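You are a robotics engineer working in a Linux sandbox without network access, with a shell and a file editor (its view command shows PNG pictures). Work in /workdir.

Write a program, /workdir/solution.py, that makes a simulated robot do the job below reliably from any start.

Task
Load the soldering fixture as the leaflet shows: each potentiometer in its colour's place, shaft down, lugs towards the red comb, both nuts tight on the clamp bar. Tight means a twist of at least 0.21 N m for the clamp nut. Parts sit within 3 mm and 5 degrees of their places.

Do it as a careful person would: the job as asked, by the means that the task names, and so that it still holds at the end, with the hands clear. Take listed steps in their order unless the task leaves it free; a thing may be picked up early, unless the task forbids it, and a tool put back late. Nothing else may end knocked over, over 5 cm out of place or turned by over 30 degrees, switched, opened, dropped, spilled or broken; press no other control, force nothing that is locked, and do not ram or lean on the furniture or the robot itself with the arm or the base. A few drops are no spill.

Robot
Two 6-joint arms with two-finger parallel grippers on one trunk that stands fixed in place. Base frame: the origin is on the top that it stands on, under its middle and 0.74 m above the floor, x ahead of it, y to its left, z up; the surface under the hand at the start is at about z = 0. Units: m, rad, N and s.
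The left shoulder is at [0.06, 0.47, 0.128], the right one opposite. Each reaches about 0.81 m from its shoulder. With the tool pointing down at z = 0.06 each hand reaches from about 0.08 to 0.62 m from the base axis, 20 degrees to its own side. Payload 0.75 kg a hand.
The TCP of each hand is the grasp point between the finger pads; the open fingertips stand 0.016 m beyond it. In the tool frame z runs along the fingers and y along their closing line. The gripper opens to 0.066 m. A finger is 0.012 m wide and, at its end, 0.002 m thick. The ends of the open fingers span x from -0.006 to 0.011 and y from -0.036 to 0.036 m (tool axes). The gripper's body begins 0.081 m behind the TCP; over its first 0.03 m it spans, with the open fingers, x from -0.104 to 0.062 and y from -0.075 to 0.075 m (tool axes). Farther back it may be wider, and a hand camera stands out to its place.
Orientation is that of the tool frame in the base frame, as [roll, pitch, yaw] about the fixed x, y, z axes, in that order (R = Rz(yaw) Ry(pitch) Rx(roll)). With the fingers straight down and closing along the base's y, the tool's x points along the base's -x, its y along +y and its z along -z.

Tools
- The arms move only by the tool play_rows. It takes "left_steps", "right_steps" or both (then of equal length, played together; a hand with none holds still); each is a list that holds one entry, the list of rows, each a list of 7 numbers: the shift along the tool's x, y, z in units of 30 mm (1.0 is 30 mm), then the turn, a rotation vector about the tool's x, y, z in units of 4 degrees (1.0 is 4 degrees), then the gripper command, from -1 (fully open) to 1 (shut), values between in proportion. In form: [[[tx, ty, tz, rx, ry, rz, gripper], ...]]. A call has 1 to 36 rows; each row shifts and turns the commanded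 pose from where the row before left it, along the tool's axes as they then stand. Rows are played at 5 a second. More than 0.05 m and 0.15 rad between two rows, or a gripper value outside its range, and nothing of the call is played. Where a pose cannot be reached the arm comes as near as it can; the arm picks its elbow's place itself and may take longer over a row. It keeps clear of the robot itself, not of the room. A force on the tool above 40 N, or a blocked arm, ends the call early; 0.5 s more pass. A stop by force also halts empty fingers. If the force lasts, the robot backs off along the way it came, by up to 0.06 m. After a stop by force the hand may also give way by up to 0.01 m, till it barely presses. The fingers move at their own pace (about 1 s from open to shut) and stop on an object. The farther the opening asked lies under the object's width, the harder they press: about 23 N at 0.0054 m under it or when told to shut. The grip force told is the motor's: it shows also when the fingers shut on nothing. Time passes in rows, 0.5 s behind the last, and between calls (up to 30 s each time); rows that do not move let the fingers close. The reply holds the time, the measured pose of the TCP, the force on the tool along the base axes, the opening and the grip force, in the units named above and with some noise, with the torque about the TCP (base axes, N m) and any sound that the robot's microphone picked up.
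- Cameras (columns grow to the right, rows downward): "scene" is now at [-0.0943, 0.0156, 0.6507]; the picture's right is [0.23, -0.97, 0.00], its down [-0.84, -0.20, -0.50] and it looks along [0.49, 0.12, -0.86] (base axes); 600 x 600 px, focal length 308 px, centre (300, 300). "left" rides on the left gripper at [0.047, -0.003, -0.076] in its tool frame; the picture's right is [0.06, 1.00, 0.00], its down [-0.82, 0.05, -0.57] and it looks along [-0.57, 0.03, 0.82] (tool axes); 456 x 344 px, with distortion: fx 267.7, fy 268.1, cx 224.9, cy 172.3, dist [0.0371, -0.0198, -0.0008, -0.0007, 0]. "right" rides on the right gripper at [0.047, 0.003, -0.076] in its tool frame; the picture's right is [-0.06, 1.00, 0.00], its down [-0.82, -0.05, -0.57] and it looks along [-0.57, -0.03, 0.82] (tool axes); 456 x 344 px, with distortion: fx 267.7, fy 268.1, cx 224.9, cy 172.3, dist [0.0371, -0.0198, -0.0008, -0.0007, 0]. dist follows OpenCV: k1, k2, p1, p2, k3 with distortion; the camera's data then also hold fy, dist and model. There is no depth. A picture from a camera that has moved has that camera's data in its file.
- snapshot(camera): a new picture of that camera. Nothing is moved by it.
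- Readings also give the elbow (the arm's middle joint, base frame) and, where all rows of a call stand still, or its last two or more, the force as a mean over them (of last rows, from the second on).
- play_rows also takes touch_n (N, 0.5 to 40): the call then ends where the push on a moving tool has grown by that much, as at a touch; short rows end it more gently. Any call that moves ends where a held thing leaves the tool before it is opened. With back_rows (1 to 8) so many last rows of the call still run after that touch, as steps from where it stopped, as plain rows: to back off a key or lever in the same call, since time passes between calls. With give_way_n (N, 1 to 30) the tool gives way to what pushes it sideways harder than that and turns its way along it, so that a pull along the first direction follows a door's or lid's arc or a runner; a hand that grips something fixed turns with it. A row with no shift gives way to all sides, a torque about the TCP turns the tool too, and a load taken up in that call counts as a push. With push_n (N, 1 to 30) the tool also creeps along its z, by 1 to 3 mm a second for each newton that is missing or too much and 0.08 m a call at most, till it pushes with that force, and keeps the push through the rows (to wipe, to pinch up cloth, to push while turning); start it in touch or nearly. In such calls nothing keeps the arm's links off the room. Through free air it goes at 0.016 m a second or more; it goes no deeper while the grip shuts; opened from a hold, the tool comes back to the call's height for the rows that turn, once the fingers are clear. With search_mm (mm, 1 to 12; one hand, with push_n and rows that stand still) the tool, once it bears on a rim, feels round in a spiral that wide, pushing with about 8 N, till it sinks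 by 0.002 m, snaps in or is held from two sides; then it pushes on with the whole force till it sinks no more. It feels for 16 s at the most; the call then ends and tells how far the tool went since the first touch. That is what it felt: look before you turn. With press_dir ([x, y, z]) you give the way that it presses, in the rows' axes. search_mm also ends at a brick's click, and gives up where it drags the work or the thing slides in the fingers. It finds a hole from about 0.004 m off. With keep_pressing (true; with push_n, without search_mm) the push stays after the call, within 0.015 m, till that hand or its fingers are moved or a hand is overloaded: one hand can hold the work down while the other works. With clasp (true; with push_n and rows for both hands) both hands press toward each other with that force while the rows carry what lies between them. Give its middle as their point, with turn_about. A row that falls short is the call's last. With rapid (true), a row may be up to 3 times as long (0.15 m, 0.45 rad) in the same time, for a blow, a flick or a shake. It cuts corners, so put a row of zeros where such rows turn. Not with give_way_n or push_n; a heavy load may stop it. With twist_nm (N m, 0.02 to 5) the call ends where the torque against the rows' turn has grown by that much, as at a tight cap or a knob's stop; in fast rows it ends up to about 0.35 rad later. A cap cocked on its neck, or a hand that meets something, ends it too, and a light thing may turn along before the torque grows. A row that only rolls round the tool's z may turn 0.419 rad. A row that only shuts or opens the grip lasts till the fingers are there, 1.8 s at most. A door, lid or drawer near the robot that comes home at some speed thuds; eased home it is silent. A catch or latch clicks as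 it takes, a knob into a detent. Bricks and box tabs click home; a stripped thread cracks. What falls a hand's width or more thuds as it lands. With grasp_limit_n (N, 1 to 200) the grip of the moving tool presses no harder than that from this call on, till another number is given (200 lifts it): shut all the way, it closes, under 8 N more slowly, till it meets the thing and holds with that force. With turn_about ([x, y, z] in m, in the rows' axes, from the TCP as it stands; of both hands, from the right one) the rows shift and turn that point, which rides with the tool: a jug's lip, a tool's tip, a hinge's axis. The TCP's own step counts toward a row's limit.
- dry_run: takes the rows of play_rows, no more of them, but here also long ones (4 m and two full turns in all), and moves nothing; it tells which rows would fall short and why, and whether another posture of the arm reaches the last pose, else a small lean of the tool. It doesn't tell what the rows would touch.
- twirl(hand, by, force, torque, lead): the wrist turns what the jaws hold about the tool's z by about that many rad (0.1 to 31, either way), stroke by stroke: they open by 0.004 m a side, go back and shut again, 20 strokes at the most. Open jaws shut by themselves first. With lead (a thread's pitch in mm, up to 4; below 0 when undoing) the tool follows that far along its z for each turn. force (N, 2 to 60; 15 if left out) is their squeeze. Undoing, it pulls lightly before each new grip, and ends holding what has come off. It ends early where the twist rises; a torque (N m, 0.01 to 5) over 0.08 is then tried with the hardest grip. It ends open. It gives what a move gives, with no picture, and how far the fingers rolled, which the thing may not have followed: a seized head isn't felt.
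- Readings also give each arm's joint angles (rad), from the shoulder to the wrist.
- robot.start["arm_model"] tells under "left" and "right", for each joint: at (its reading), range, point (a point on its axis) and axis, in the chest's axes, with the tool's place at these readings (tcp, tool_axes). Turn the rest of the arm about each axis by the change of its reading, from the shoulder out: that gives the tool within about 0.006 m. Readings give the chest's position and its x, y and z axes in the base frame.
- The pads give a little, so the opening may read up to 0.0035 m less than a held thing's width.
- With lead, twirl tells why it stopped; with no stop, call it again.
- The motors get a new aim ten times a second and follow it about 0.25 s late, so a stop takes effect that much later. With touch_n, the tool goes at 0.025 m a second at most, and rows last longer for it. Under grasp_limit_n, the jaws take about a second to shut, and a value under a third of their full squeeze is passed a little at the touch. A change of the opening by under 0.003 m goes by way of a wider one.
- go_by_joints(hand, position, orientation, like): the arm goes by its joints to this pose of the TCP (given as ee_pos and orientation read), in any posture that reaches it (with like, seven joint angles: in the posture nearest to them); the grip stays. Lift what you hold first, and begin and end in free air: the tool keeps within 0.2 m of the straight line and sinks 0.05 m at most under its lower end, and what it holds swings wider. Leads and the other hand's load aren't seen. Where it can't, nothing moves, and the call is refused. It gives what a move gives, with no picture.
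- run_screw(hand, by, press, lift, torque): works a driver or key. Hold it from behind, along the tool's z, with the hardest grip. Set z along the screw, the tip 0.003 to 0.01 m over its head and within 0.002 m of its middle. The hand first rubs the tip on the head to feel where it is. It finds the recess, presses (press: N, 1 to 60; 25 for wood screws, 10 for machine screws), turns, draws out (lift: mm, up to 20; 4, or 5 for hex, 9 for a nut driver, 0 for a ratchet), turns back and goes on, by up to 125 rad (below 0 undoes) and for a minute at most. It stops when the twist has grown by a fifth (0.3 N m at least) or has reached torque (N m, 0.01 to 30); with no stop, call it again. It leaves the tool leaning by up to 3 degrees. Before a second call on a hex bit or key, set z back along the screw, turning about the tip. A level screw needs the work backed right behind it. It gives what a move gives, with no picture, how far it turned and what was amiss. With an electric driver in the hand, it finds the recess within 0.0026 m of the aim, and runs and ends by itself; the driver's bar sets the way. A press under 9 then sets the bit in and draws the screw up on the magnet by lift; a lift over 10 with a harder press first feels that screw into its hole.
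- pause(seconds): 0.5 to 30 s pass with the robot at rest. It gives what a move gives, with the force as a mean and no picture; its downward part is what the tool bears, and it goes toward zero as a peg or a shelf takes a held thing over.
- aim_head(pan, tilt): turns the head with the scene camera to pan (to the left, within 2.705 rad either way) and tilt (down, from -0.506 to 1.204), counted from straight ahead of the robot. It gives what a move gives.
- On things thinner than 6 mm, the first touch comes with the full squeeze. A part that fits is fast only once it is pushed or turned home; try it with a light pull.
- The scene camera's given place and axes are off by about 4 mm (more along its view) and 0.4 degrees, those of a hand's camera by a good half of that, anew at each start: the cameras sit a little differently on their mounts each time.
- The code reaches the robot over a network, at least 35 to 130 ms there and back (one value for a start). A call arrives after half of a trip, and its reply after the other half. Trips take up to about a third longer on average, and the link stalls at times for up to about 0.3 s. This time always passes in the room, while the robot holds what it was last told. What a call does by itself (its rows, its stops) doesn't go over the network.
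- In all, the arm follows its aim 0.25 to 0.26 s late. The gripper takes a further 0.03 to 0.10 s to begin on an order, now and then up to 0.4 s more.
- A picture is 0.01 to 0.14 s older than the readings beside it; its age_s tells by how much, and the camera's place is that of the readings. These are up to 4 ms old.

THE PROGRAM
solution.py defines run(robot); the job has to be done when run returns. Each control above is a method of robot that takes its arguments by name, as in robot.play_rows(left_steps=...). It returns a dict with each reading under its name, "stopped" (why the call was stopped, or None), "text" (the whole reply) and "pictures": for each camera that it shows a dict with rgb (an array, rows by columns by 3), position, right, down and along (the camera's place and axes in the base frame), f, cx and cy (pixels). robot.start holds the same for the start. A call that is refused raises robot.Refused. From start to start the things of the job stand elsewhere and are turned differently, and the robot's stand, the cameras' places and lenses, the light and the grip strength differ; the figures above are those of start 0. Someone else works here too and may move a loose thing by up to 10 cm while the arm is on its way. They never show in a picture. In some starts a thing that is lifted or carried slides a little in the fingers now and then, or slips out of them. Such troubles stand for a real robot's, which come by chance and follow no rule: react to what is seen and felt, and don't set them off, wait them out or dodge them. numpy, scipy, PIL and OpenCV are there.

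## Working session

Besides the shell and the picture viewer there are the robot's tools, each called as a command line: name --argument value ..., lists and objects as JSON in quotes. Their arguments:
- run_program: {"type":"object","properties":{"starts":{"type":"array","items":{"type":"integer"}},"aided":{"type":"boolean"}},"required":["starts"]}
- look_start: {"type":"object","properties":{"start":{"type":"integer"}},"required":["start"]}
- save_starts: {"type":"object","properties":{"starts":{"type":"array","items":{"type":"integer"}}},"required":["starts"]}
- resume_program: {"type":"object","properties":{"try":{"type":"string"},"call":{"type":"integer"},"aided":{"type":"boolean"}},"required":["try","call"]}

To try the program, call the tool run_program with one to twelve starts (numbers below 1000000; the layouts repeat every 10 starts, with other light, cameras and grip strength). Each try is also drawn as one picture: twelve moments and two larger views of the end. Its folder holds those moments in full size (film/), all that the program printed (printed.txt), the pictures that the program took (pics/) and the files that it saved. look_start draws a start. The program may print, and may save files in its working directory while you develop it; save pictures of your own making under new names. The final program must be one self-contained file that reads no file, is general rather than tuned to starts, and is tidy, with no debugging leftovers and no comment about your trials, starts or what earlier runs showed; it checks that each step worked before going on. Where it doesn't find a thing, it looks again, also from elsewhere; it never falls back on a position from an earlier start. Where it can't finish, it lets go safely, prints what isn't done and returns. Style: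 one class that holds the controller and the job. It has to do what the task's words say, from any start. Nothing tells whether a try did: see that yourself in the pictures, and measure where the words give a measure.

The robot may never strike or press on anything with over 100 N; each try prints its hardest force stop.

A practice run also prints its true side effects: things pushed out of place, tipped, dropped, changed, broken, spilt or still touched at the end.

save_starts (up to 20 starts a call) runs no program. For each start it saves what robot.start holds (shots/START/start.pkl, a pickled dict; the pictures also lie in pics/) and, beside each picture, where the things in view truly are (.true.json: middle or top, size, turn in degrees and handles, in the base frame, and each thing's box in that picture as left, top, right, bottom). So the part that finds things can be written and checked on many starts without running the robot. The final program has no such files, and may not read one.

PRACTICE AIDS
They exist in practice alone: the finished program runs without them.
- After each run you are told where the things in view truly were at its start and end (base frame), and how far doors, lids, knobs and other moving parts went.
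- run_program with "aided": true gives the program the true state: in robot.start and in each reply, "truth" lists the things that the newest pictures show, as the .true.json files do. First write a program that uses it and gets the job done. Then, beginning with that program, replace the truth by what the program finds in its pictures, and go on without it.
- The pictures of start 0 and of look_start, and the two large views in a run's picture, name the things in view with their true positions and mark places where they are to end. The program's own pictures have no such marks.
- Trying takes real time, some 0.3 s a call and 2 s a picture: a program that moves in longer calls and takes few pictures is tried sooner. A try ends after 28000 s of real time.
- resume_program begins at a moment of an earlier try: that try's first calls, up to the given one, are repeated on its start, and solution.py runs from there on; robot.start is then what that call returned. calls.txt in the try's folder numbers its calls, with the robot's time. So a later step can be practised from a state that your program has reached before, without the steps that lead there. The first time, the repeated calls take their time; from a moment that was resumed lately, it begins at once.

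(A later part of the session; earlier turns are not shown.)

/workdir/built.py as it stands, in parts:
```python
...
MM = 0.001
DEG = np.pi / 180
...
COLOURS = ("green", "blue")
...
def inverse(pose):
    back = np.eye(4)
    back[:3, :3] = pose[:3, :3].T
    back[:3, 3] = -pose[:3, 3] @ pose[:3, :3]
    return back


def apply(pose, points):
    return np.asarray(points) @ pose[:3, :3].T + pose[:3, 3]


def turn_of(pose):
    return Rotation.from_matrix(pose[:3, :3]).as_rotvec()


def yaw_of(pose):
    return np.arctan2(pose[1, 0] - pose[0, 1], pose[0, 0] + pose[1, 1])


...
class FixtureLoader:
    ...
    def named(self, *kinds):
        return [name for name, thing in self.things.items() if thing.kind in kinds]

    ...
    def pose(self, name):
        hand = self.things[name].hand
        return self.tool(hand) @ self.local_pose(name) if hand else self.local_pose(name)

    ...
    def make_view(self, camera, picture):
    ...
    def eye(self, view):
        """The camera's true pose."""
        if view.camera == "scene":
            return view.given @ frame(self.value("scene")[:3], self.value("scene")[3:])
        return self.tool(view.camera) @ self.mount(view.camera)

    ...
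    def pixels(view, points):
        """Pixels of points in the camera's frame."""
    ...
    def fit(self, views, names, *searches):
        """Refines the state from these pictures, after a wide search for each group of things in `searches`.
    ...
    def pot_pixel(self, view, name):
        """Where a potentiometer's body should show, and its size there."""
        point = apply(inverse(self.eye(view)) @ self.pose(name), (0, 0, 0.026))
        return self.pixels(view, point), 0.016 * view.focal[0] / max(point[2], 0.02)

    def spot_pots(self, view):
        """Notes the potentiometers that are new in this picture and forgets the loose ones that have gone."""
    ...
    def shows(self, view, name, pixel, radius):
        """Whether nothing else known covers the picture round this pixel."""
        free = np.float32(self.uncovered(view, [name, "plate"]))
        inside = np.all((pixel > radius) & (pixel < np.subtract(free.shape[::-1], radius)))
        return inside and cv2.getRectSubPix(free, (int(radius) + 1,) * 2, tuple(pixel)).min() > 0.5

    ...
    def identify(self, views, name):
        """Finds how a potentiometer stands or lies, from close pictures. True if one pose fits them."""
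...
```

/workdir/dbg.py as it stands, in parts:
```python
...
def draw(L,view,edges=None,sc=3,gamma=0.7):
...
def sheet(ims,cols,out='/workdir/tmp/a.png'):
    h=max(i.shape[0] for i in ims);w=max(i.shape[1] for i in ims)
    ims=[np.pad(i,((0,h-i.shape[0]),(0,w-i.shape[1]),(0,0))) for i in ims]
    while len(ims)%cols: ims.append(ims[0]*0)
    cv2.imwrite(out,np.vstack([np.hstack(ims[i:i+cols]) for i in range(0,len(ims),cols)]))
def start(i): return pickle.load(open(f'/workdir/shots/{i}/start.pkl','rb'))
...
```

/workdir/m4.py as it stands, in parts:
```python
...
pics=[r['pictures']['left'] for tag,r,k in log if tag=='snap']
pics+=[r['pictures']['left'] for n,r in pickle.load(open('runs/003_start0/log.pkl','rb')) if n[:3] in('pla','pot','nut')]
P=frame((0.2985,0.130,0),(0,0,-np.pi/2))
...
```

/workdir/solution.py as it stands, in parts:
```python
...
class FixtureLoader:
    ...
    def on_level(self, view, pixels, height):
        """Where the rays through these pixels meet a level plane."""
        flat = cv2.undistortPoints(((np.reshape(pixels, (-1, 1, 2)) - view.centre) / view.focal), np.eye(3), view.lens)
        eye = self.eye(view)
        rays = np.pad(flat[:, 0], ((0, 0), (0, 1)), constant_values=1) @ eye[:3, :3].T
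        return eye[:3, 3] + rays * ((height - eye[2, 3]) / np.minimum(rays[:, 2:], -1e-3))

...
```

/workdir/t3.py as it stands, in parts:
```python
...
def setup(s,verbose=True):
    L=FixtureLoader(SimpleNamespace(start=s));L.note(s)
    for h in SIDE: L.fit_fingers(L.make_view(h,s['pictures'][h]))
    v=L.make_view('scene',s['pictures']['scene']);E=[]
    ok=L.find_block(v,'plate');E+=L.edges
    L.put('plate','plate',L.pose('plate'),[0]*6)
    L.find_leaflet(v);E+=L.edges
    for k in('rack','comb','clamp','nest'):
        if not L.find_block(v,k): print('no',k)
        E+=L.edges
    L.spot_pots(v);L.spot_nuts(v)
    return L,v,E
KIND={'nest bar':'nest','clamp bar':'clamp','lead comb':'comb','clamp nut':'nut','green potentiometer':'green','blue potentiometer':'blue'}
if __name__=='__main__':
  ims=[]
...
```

```bash
cd /workdir && cat > t5.py <<'E'
from t3 import *
log=pickle.load(open('runs/003_start0/log.pkl','rb'))
L,v,E=setup(start(0))
ims=[]
def drawpot(L,v,n,pose,im,sc,col):
    rel=inverse(L.eye(v))@pose
    for seg in ([(0,0,32),(0,0,0)],[(-6.5,-8,21),(-6.5,-20,21),(6.5,-20,21),(6.5,-8,21)],[(-8,-8,32),(8,-8,32),(8,8,32),(-8,8,32),(-8,-8,32)]):
        p=L.pixels(v,apply(rel,np.array(seg)*MM));cv2.polylines(im,[np.int32(((p+.5)*sc-.5)*16)],False,col,1,cv2.LINE_AA,4)
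if __name__=='__main__':
  for n,r in log:
    if not n.startswith(('plate','pot','nut')):continue
    v=L.make_view('left',r['pictures']['left'])
    m=L.fit([v],['plate','rack']+L.named('nut'),['plate','rack']+L.named('nut'))
    L.spot_pots(v)
    print(n,m,L.named(*COLOURS))
    for p in L.named(*COLOURS):
        px,size=L.pot_pixel(v,p)
        if size>17 and L.shows(v,p,px,1.2*size):
            t0=time.time();ok=L.identify([v],p);P=L.pose(p)
            print('  ',p,ok,round(size),round(time.time()-t0,2),P[:3,3]*1e3,turn_of(P)/DEG,[(round(a,2),round(b[2,2],1),round(yaw_of(b)/DEG)) for a,b in L.ranking])
            im=draw(L,v,sc=5);drawpot(L,v,p,L.ranking[0][1],im,5,(255,255,0));drawpot(L,v,p,P,im,5,(0,255,255))
            c=L.pot_pixel(v,p)[0]*5;w=int(size*5*4.2)
            im=cv2.resize(cv2.getRectSubPix(im,(w,w),tuple(c)),(380,380),interpolation=cv2.INTER_AREA);cv2.putText(im,f'{n} {p} {ok}',(3,15),0,.55,(0,255,255));ims.append(im)
  sheet(ims,5)
E
python t5.py
```

```text
plate1 {'plate': np.float64(1.0), 'rack': np.float64(1.0), 'nut 9': np.float64(0.975609756097561)} ['green 1', 'green 2', 'green 3', 'green 4', 'blue 5', 'blue 6', 'blue 7', 'blue 8']
plate2 {'plate': np.float64(0.8349514563106796), 'rack': np.float64(0.9830508474576272)} ['green 1', 'green 2', 'green 3', 'green 4', 'blue 5', 'blue 6', 'blue 7', 'blue 8']
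   green 1 True 24 0.43 [387.03 314.25   2.6 ] [ 0.92 -0.42 61.82] [(np.float64(2.2), np.float64(1.0), 59), (np.float64(1.73), np.float64(0.9), 57), (np.float64(1.61), np.float64(-1.0), 101), (np.float64(1.35), np.float64(-0.8), -61), (np.float64(1.15), np.float64(0.0), -146), (np.float64(1.12), np.float64(0.5), -93), (np.float64(1.1), np.float64(0.1), -14)]
   blue 7 True 29 0.47 [334.28 281.6    4.53] [ 0.77 -0.24 44.34] [(np.float64(1.97), np.float64(1.0), 43), (np.float64(1.6), np.float64(0.9), 133), (np.float64(1.17), np.float64(-1.0), -60), (np.float64(1.06), np.float64(-0.3), 131), (np.float64(1.04), np.float64(0.0), -149), (np.float64(1.04), np.float64(-0.2), 42), (np.float64(0.94), np.float64(-0.2), -49)]
plate3 {'plate': np.float64(0.5660377358490566)} ['green 1', 'green 2', 'green 3', 'green 4', 'blue 5', 'blue 6', 'blue 7', 'blue 8']
plate4 {'plate': np.float64(0.9832775919732442), 'nut 9': np.float64(0.8)} ['green 1', 'green 2', 'green 3', 'green 4', 'blue 5', 'blue 6', 'blue 7', 'blue 8']
plate5 {'plate': np.float64(1.0)} ['green 1', 'green 2', 'green 3', 'green 4', 'blue 5', 'blue 6', 'blue 7', 'blue 8']
pot1 {'plate': np.float64(0.9910313901345291), 'nut 10': np.float64(0.9154929577464789)} ['green 1', 'green 2', 'green 3', 'green 4', 'blue 5', 'blue 6', 'blue 7', 'blue 8']
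   blue 8 True 36 0.45 [157.37 227.65   0.06] [   0.01   -0.09 -151.07] [(np.float64(2.49), np.float64(1.0), -154), (np.float64(1.83), np.float64(-1.0), 81), (np.float64(1.65), np.float64(-0.8), 16), (np.float64(1.17), np.float64(0.8), 34), (np.float64(0.85), np.float64(0.1), -56), (np.float64(0.82), np.float64(0.1), 128), (np.float64(0.82), np.float64(-0.1), -149)]
pot2 {'plate': np.float64(0.95), 'nut 9': np.float64(0.7666666666666667)} ['green 1', 'green 2', 'green 3', 'green 4', 'blue 5', 'blue 6', 'blue 7', 'blue 8', 'blue 11']
   blue 8 False 41 0.0 [157.34 227.58   0.06] [   0.01   -0.09 -151.07] [(np.float64(2.49), np.float64(1.0), -154), (np.float64(1.83), np.float64(-1.0), 81), (np.float64(1.65), np.float64(-0.8), 16), (np.float64(1.17), np.float64(0.8), 34), (np.float64(0.85), np.float64(0.1), -56), (np.float64(0.82), np.float64(0.1), 128), (np.float64(0.82), np.float64(-0.1), -149)]
nut1 {'plate': np.float64(0.9765625), 'nut 10': np.float64(0.8617886178861789)} ['green 1', 'green 2', 'green 3', 'green 4', 'blue 5', 'blue 6', 'blue 7', 'blue 8', 'blue 11']
nut2 {'plate': np.float64(0.21052631578947367), 'nut 10': np.float64(0.2)} ['green 1', 'green 2', 'green 3', 'green 4', 'blue 5', 'blue 6', 'blue 7', 'blue 8', 'blue 11']
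```

View /workdir/tmp/a.png

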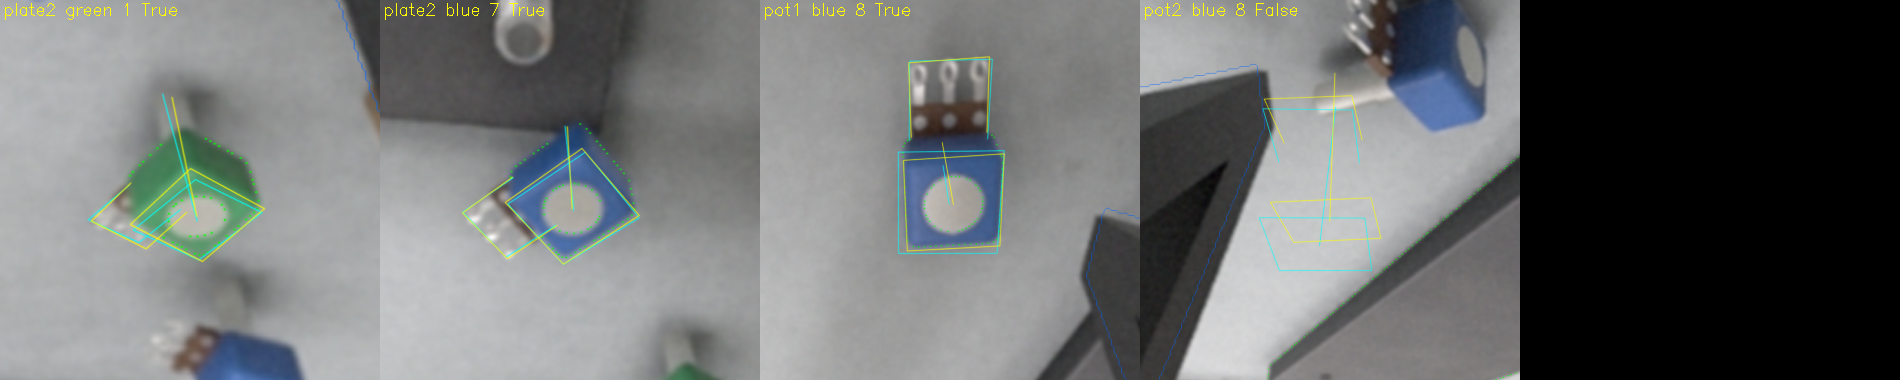

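```bash
cd /workdir && cat > t6.py <<'E'
from t5 import *
for n,r in log:
    if not n.startswith(('plate','pot','nut')):continue
    v=L.make_view('left',r['pictures']['left'])
    N=['plate','rack']+L.named('nut')
    m=L.fit([v],N,N)
    if n in('plate2','plate3','nut2'): ims.append(draw(L,v,sc=2))
    L.spot_pots(v)
    if n=='pot2':
        p='blue 11';ok=L.identify([v],p);P=L.pose(p)
        print('  ',p,ok,P[:3,3]*1e3,P[:3,:3],[(round(float(a),2),round(float(b[2,2]),1),round(yaw_of(b)/DEG)) for a,b in L.ranking])
        im=draw(L,v,sc=2);drawpot(L,v,p,P,im,2,(0,255,255));ims.append(im)
sheet(ims,2)
E
python t6.py
```

```text
   blue 11 True [155.28 225.26   8.04] [[-0.    0.83  0.56]
 [-0.   -0.56  0.83]
 [ 1.    0.    0.  ]] [(1.12, 0.1, -130), (1.02, 0.1, -147), (1.0, 0.1, 126), (0.83, -0.3, 147), (0.61, -1.0, 42), (0.56, 0.4, -12), (0.28, 0.9, 112)]
```

View /workdir/tmp/a.png

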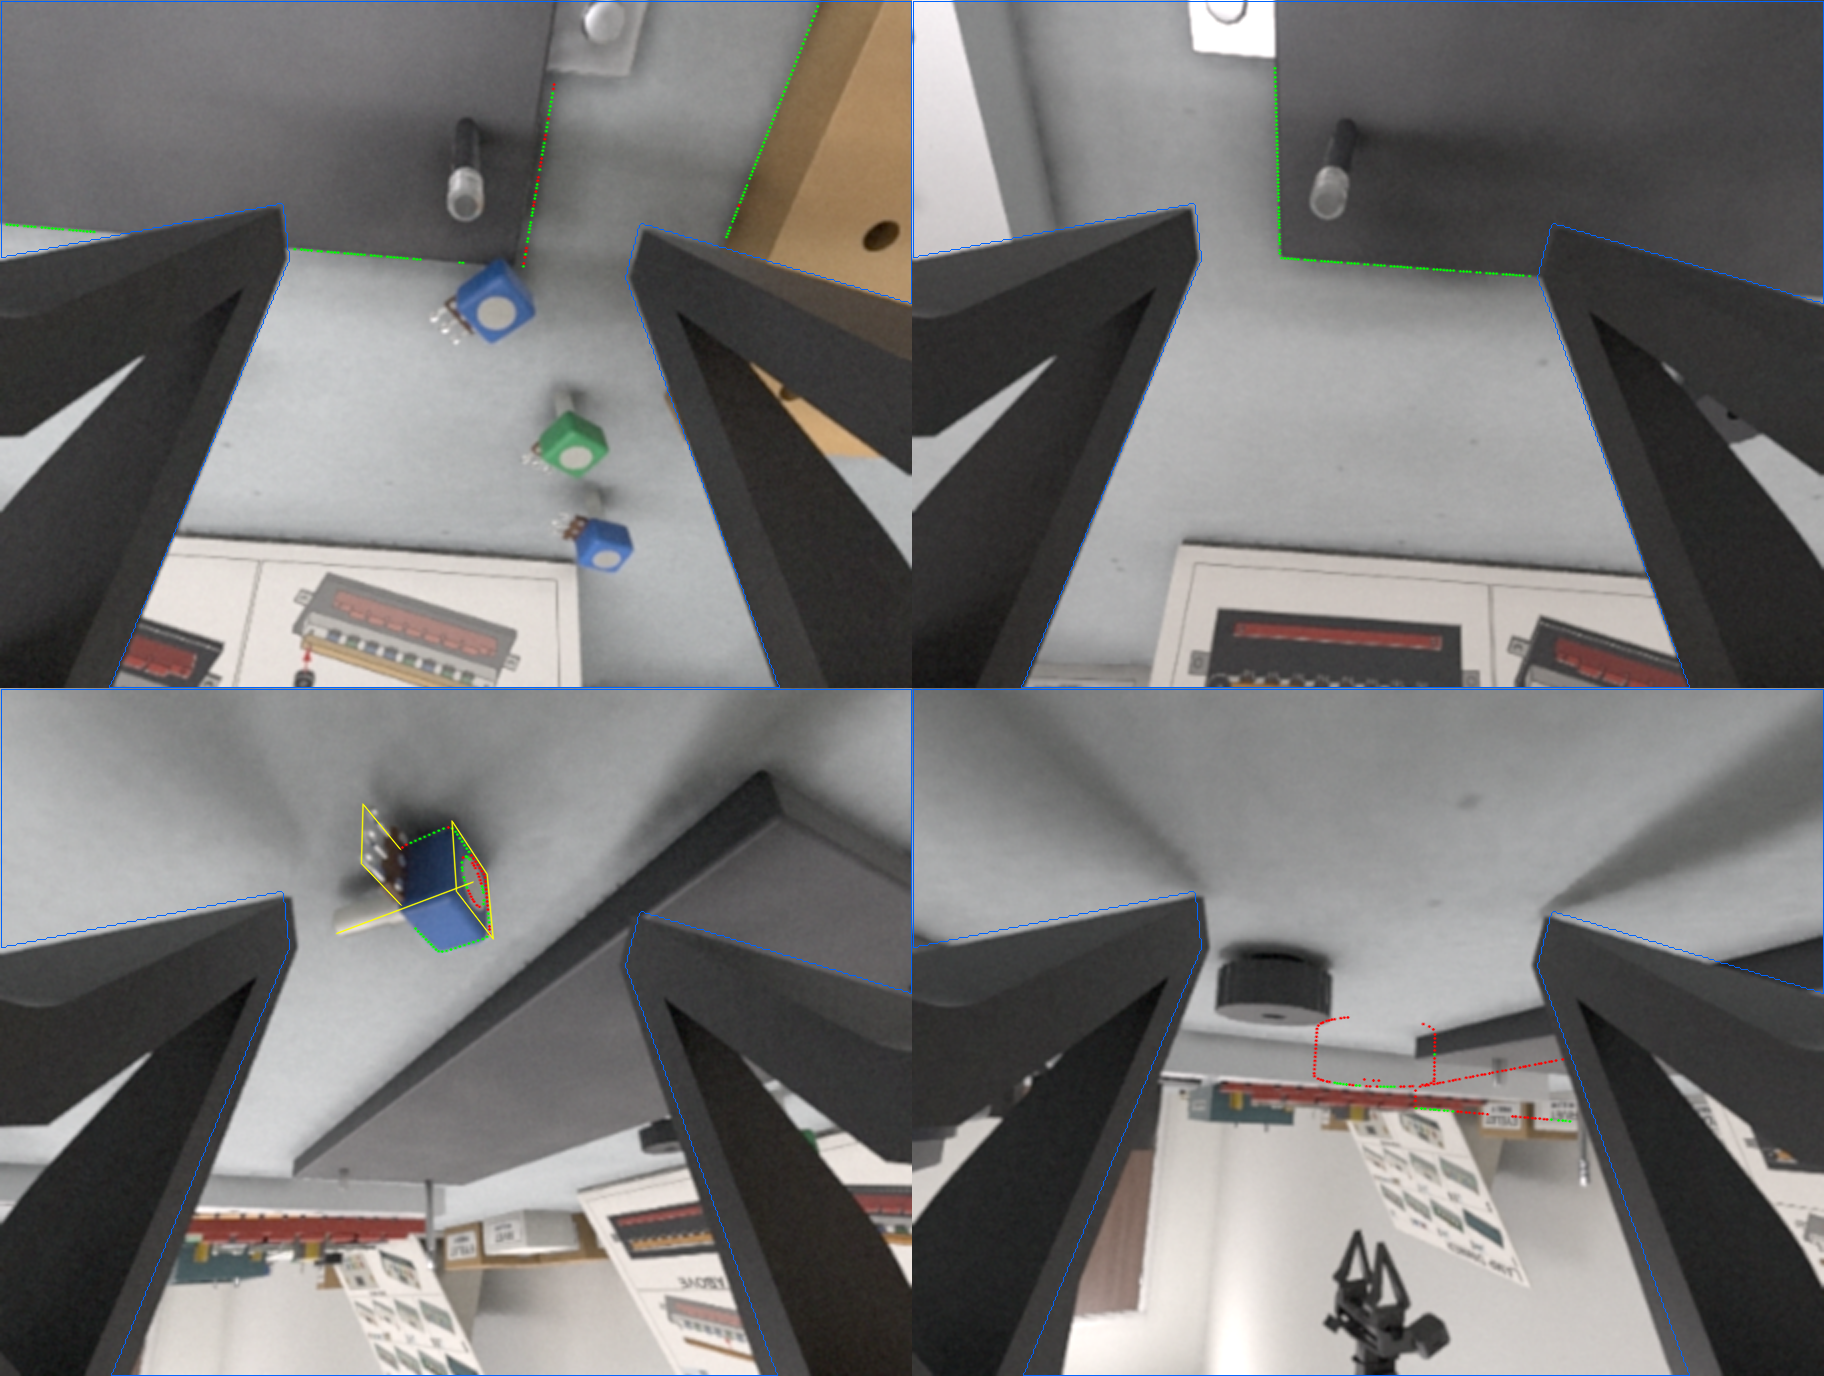

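```bash
cd /workdir && cat > t4.py <<'E'
from t3 import *
L,v,E=setup(start(0))
P=inverse(L.pose('plate'))
for n,p,h in [('Lbox fl',(333,402),0),('Lbox fr',(393,412),0),('Lbox top fl',(328,383),.04),('Lbox top fr',(390,392),.04),('Lbox2 fl',(421,377),0),('white fl',(872,497),0),('white fr',(945,505),0),('white top fl',(873,473),.04),('white top fr',(948,481),.04),('white rear fl',(802,438),0),('brown fl',(958,510),0),('brown fr',(1030,520),0),('leaf2',(1058,543),0),('pcb',(958,560),0.01),('pcb',(967,752),0.01),('wall',(290,452),0),('wall',(215,565),0),('back wall',(1090,452),0),('rear edge',(215,877),0),('rear edge',(1100,1120),0)]:
    print(n,apply(P,L.on_level(v,np.array(p)/2-.25,h))*1e3)
print(P@L.pose('rack'))
E
python t4.py; grep -n "go_by_joints" e1.py runs/005_start0/solution.py | head
```

```text
Lbox fl [[-448.39  223.92    0.01]]
Lbox fr [[-351.    224.75    0.01]]
Lbox top fl [[-438.66  221.01   40.01]]
Lbox top fr [[-342.86  224.01   40.01]]
Lbox2 fl [[-338.81  307.18    0.02]]
white fl [[352.64 221.45   0.03]]
white fr [[449.35 229.85   0.03]]
white top fl [[339.01 225.74  40.03]]
white top fr [[434.7  234.07  40.03]]
white rear fl [[251.75 311.45   0.03]]
brown fl [[466.06 224.94   0.03]]
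brown fr [[558.84 229.35   0.04]]
leaf2 [[590.16 198.     0.03]]
pcb [[456.2  132.05  10.02]]
pcb [[ 451.66 -121.69   10.  ]]
wall [[-463.17  114.99   -0.  ]]
wall [[-463.62  -85.25   -0.02]]
back wall [[656.79 378.38   0.05]]
rear edge [[-267.22 -414.97   -0.04]]
rear edge [[ 544.35 -413.48   -0.02]]
[[ 1.    0.   -0.   -0.28]
 [-0.    1.   -0.   -0.01]
 [ 0.    0.    1.   -0.  ]
 [ 0.    0.    0.    1.  ]]
e1.py:6:        r=L.note(R.go_by_joints(hand=H,position=P[:3,3].tolist(),orientation=Rotation.from_matrix(P[:3,:3]).as_euler('xyz').tolist()));A.aim=q
runs/005_start0/solution.py:589:        r=L.note(R.go_by_joints(hand=H,position=P[:3,3].tolist(),orientation=Rotation.from_matrix(P[:3,:3]).as_euler('xyz').tolist()));A.aim=q
```

```bash
cd /workdir && ls src && tail -25 src/30_motion.py && cat e1.py && python - <<'E'
import pickle
s,log=pickle.load(open('runs/005_start0/log.pkl','rb'))
print(log[3][0],log[3][2]['text']);print(log[3][2].keys());print(s['pictures']['left'].keys(), s['pictures']['left']['position'], s['pictures']['left']['right'])
E
```

```text
00_head.py
10_shapes.py
20_class.py
25_find.py
30_motion.py
            arm.opening = reply[hand + "_opening"]
            arm.force = np.array(reply.get(hand + "_mean force", reply[hand + "_wrist_force"]))
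        return reply

    def play(self, hand, aims, **options):
        """Commands these joint angles, one set a row; a row that would be too long is split."""
        arm = self.arms[hand]
        rows, ends = [], []
        for aim in aims:
            start = ends[-1] if ends else arm.aim
            step = inverse(self.links(hand, start)[-1]) @ self.links(hand, aim)[-1]
            parts = int(max(np.linalg.norm(step[:3, 3]) / 0.046, np.linalg.norm(turn_of(step)) / 0.14)) + 1
            for part in range(1, parts + 1):
                before = ends[-1] if ends else arm.aim
                ends.append(start + (aim - start) * part / parts)
                step = inverse(self.links(hand, before)[-1]) @ self.links(hand, ends[-1])[-1]
                rows.append([*(step[:3, 3] / 0.03).tolist(), *(turn_of(step) / (4 * DEG)).tolist(), arm.grip])
        for first in range(0, len(rows), 36):
            reply = self.note(self.robot.play_rows(**{hand + "_steps": [rows[first:first + 36]]}, **options))
            arm.aim = ends[first:first + 36][-1]
            if reply["stopped"]:
                arm.aim = arm.q.copy()
                break
        return reply

def experiment(R):
    print(os.getcwd(), os.listdir('.'), os.path.exists('/workdir/dbg.py'))
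    L=FixtureLoader(R);H='left';A=L.arms[H];L.note(R.start)
    def jump(q):
        P=L.links(H,q)[-1]
        r=L.note(R.go_by_joints(hand=H,position=P[:3,3].tolist(),orientation=Rotation.from_matrix(P[:3,:3]).as_euler('xyz').tolist()));A.aim=q
    def line(q,n): return L.play(H,np.linspace(A.aim,q,n+1)[1:])
    def show(t): print(t,(A.q-A.aim)*1e3)
    q0=L.solve(H,tool_down((0.3,0.13,0.09),-1.0));jump(q0);show('jump')
    for size,n in((0.05,2),(0.05,6),(0.025,1),(0.025,4)):
      for s in (1,-1):
        d=s*np.array([1,1,-1,1,1,1])*np.array([.6,1.5,1.2,.6,.6,.6])
        for k in range(3):
            q=q0+L.random.normal(size=6)*0.002
            line(q-d*size,2);line(q,n);show(f'runup {size} {n} {s}')
    L.note(R.pause(seconds=1));show('pause');L.note(R.pause(seconds=3));show('pause')
    for s in (1,-1):
        d=s*np.array([1,1,-1,1,1,1])
        line(A.aim+d*np.array([.02,.05,.04,.02,.02,.02]),2);b=A.q.copy();show('stairs')
        for k in range(12):
            line(A.aim+d*0.001,1);print('  ',k+1,(A.q-b)*d*1e3)
    r=R.dry_run(left_steps=[[[0,0,0,0,0,0,-1]]]);print(r,L.links(H,A.aim)[-1][:3,3]*1e3)
    for k in range(30):
        rr=L.random.uniform(.2,.55);a=L.random.uniform(-1.3,-.5) if rr>.33 else L.random.uniform(-1.2,0)
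        q=L.solve(H,tool_down((.06+rr*np.cos(a),.47+rr*np.sin(a),L.random.uniform(.12,.15)),a+L.random.uniform(-1,1),L.random.uniform(-.3,.3)))
        if q is None or L.links(H,q)[-1][0,3]>.4: continue
        b=A.q;line(q,6);print('far',*np.round(A.q,4),*np.round(q,4),*np.round(b,4))
        for s in (1,-1):
            b=A.q;q=q+s*np.array([.03,-.06,.06,.03,.03,.03]);line(q,3);print('near',*np.round(A.q,4),*np.round(q,4),*np.round(b,4))
    jump(L.solve(H,tool_down((0.3,0.13,0.12),-1.0)))
    A.grip=1.0;r=L.play(H,[A.aim]);print(r['text'])
    A.grip=0;r=L.play(H,[A.aim])
    r=L.play(H,[A.aim+np.array([0,.02,0,0,0,0])*k for k in range(1,3)],touch_n=3);print(r['text'][:400]);show('touch')
    try:
        r=L.note(R.twirl(hand=H,by=3,force=10,torque=.3,lead=1));print(r['text']);show('twirl')
    except R.Refused as e: print(e)
    print(R.dry_run(left_steps=[[[0,0,0,0,0,0,-1]]]))
play_rows t: 4.6
left_ee_pos: [0.2822, 0.129, 0.0884]
left_orientation: [-3.114, 0.005, 2.157]
left_wrist_force: [2.3, -3.4, -0.4]
left_wrist_torque: [0.04, 0.0, -0.02]
left_opening: 0.066
left_grip_force: 0.0
left_joint angles: [0.979, 0.243, 0.0, 1.73, 0.03, 1.166, -0.017]
left_elbow: [0.132, 0.3621, 0.4052]
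right_ee_pos: [0.3961, -0.47, 0.2044]
right_orientation: [3.14, -0.009, -3.138]
right_wrist_force: [-0.2, 0.5, 0.2]
right_wrist_torque: [0.01, 0.02, -0.02]
right_opening: 0.066
right_grip_force: 0.1
right_joint angles: [0.0, -0.068, 0.0, 1.73, 0.002, 1.491, -0.003]
right_elbow: [0.0989, -0.47, 0.431]
left joints allow a turn about the tool's z of: [2.967, -2.967]
chest position: [-0.0, -0.0, 0.1278]
chest axes: [[1.0, 0.0, 0.0], [0.0, 1.0, 0.0], [0.0, 0.0, 1.0]]
head pan, tilt: [0.234, 1.044]
dict_keys(['stopped', 'text', 't', 'left_ee_pos', 'left_orientation', 'left_wrist_force', 'left_wrist_torque', 'left_opening', 'left_grip_force', 'left_joint angles', 'left_elbow', 'right_ee_pos', 'right_orientation', 'right_wrist_force', 'right_wrist_torque', 'right_opening', 'right_grip_force', 'right_joint angles', 'right_elbow', "left joints allow a turn about the tool's z of", 'chest position', 'chest axes', 'head pan, tilt', 'pictures'])
dict_keys(['position', 'right', 'down', 'along', 'f', 'cx', 'cy', 'fy', 'dist', 'model', 'age_s', 'rgb']) [0.2524 0.4164 0.3593] [-0.0616  0.9981  0.0034]
```

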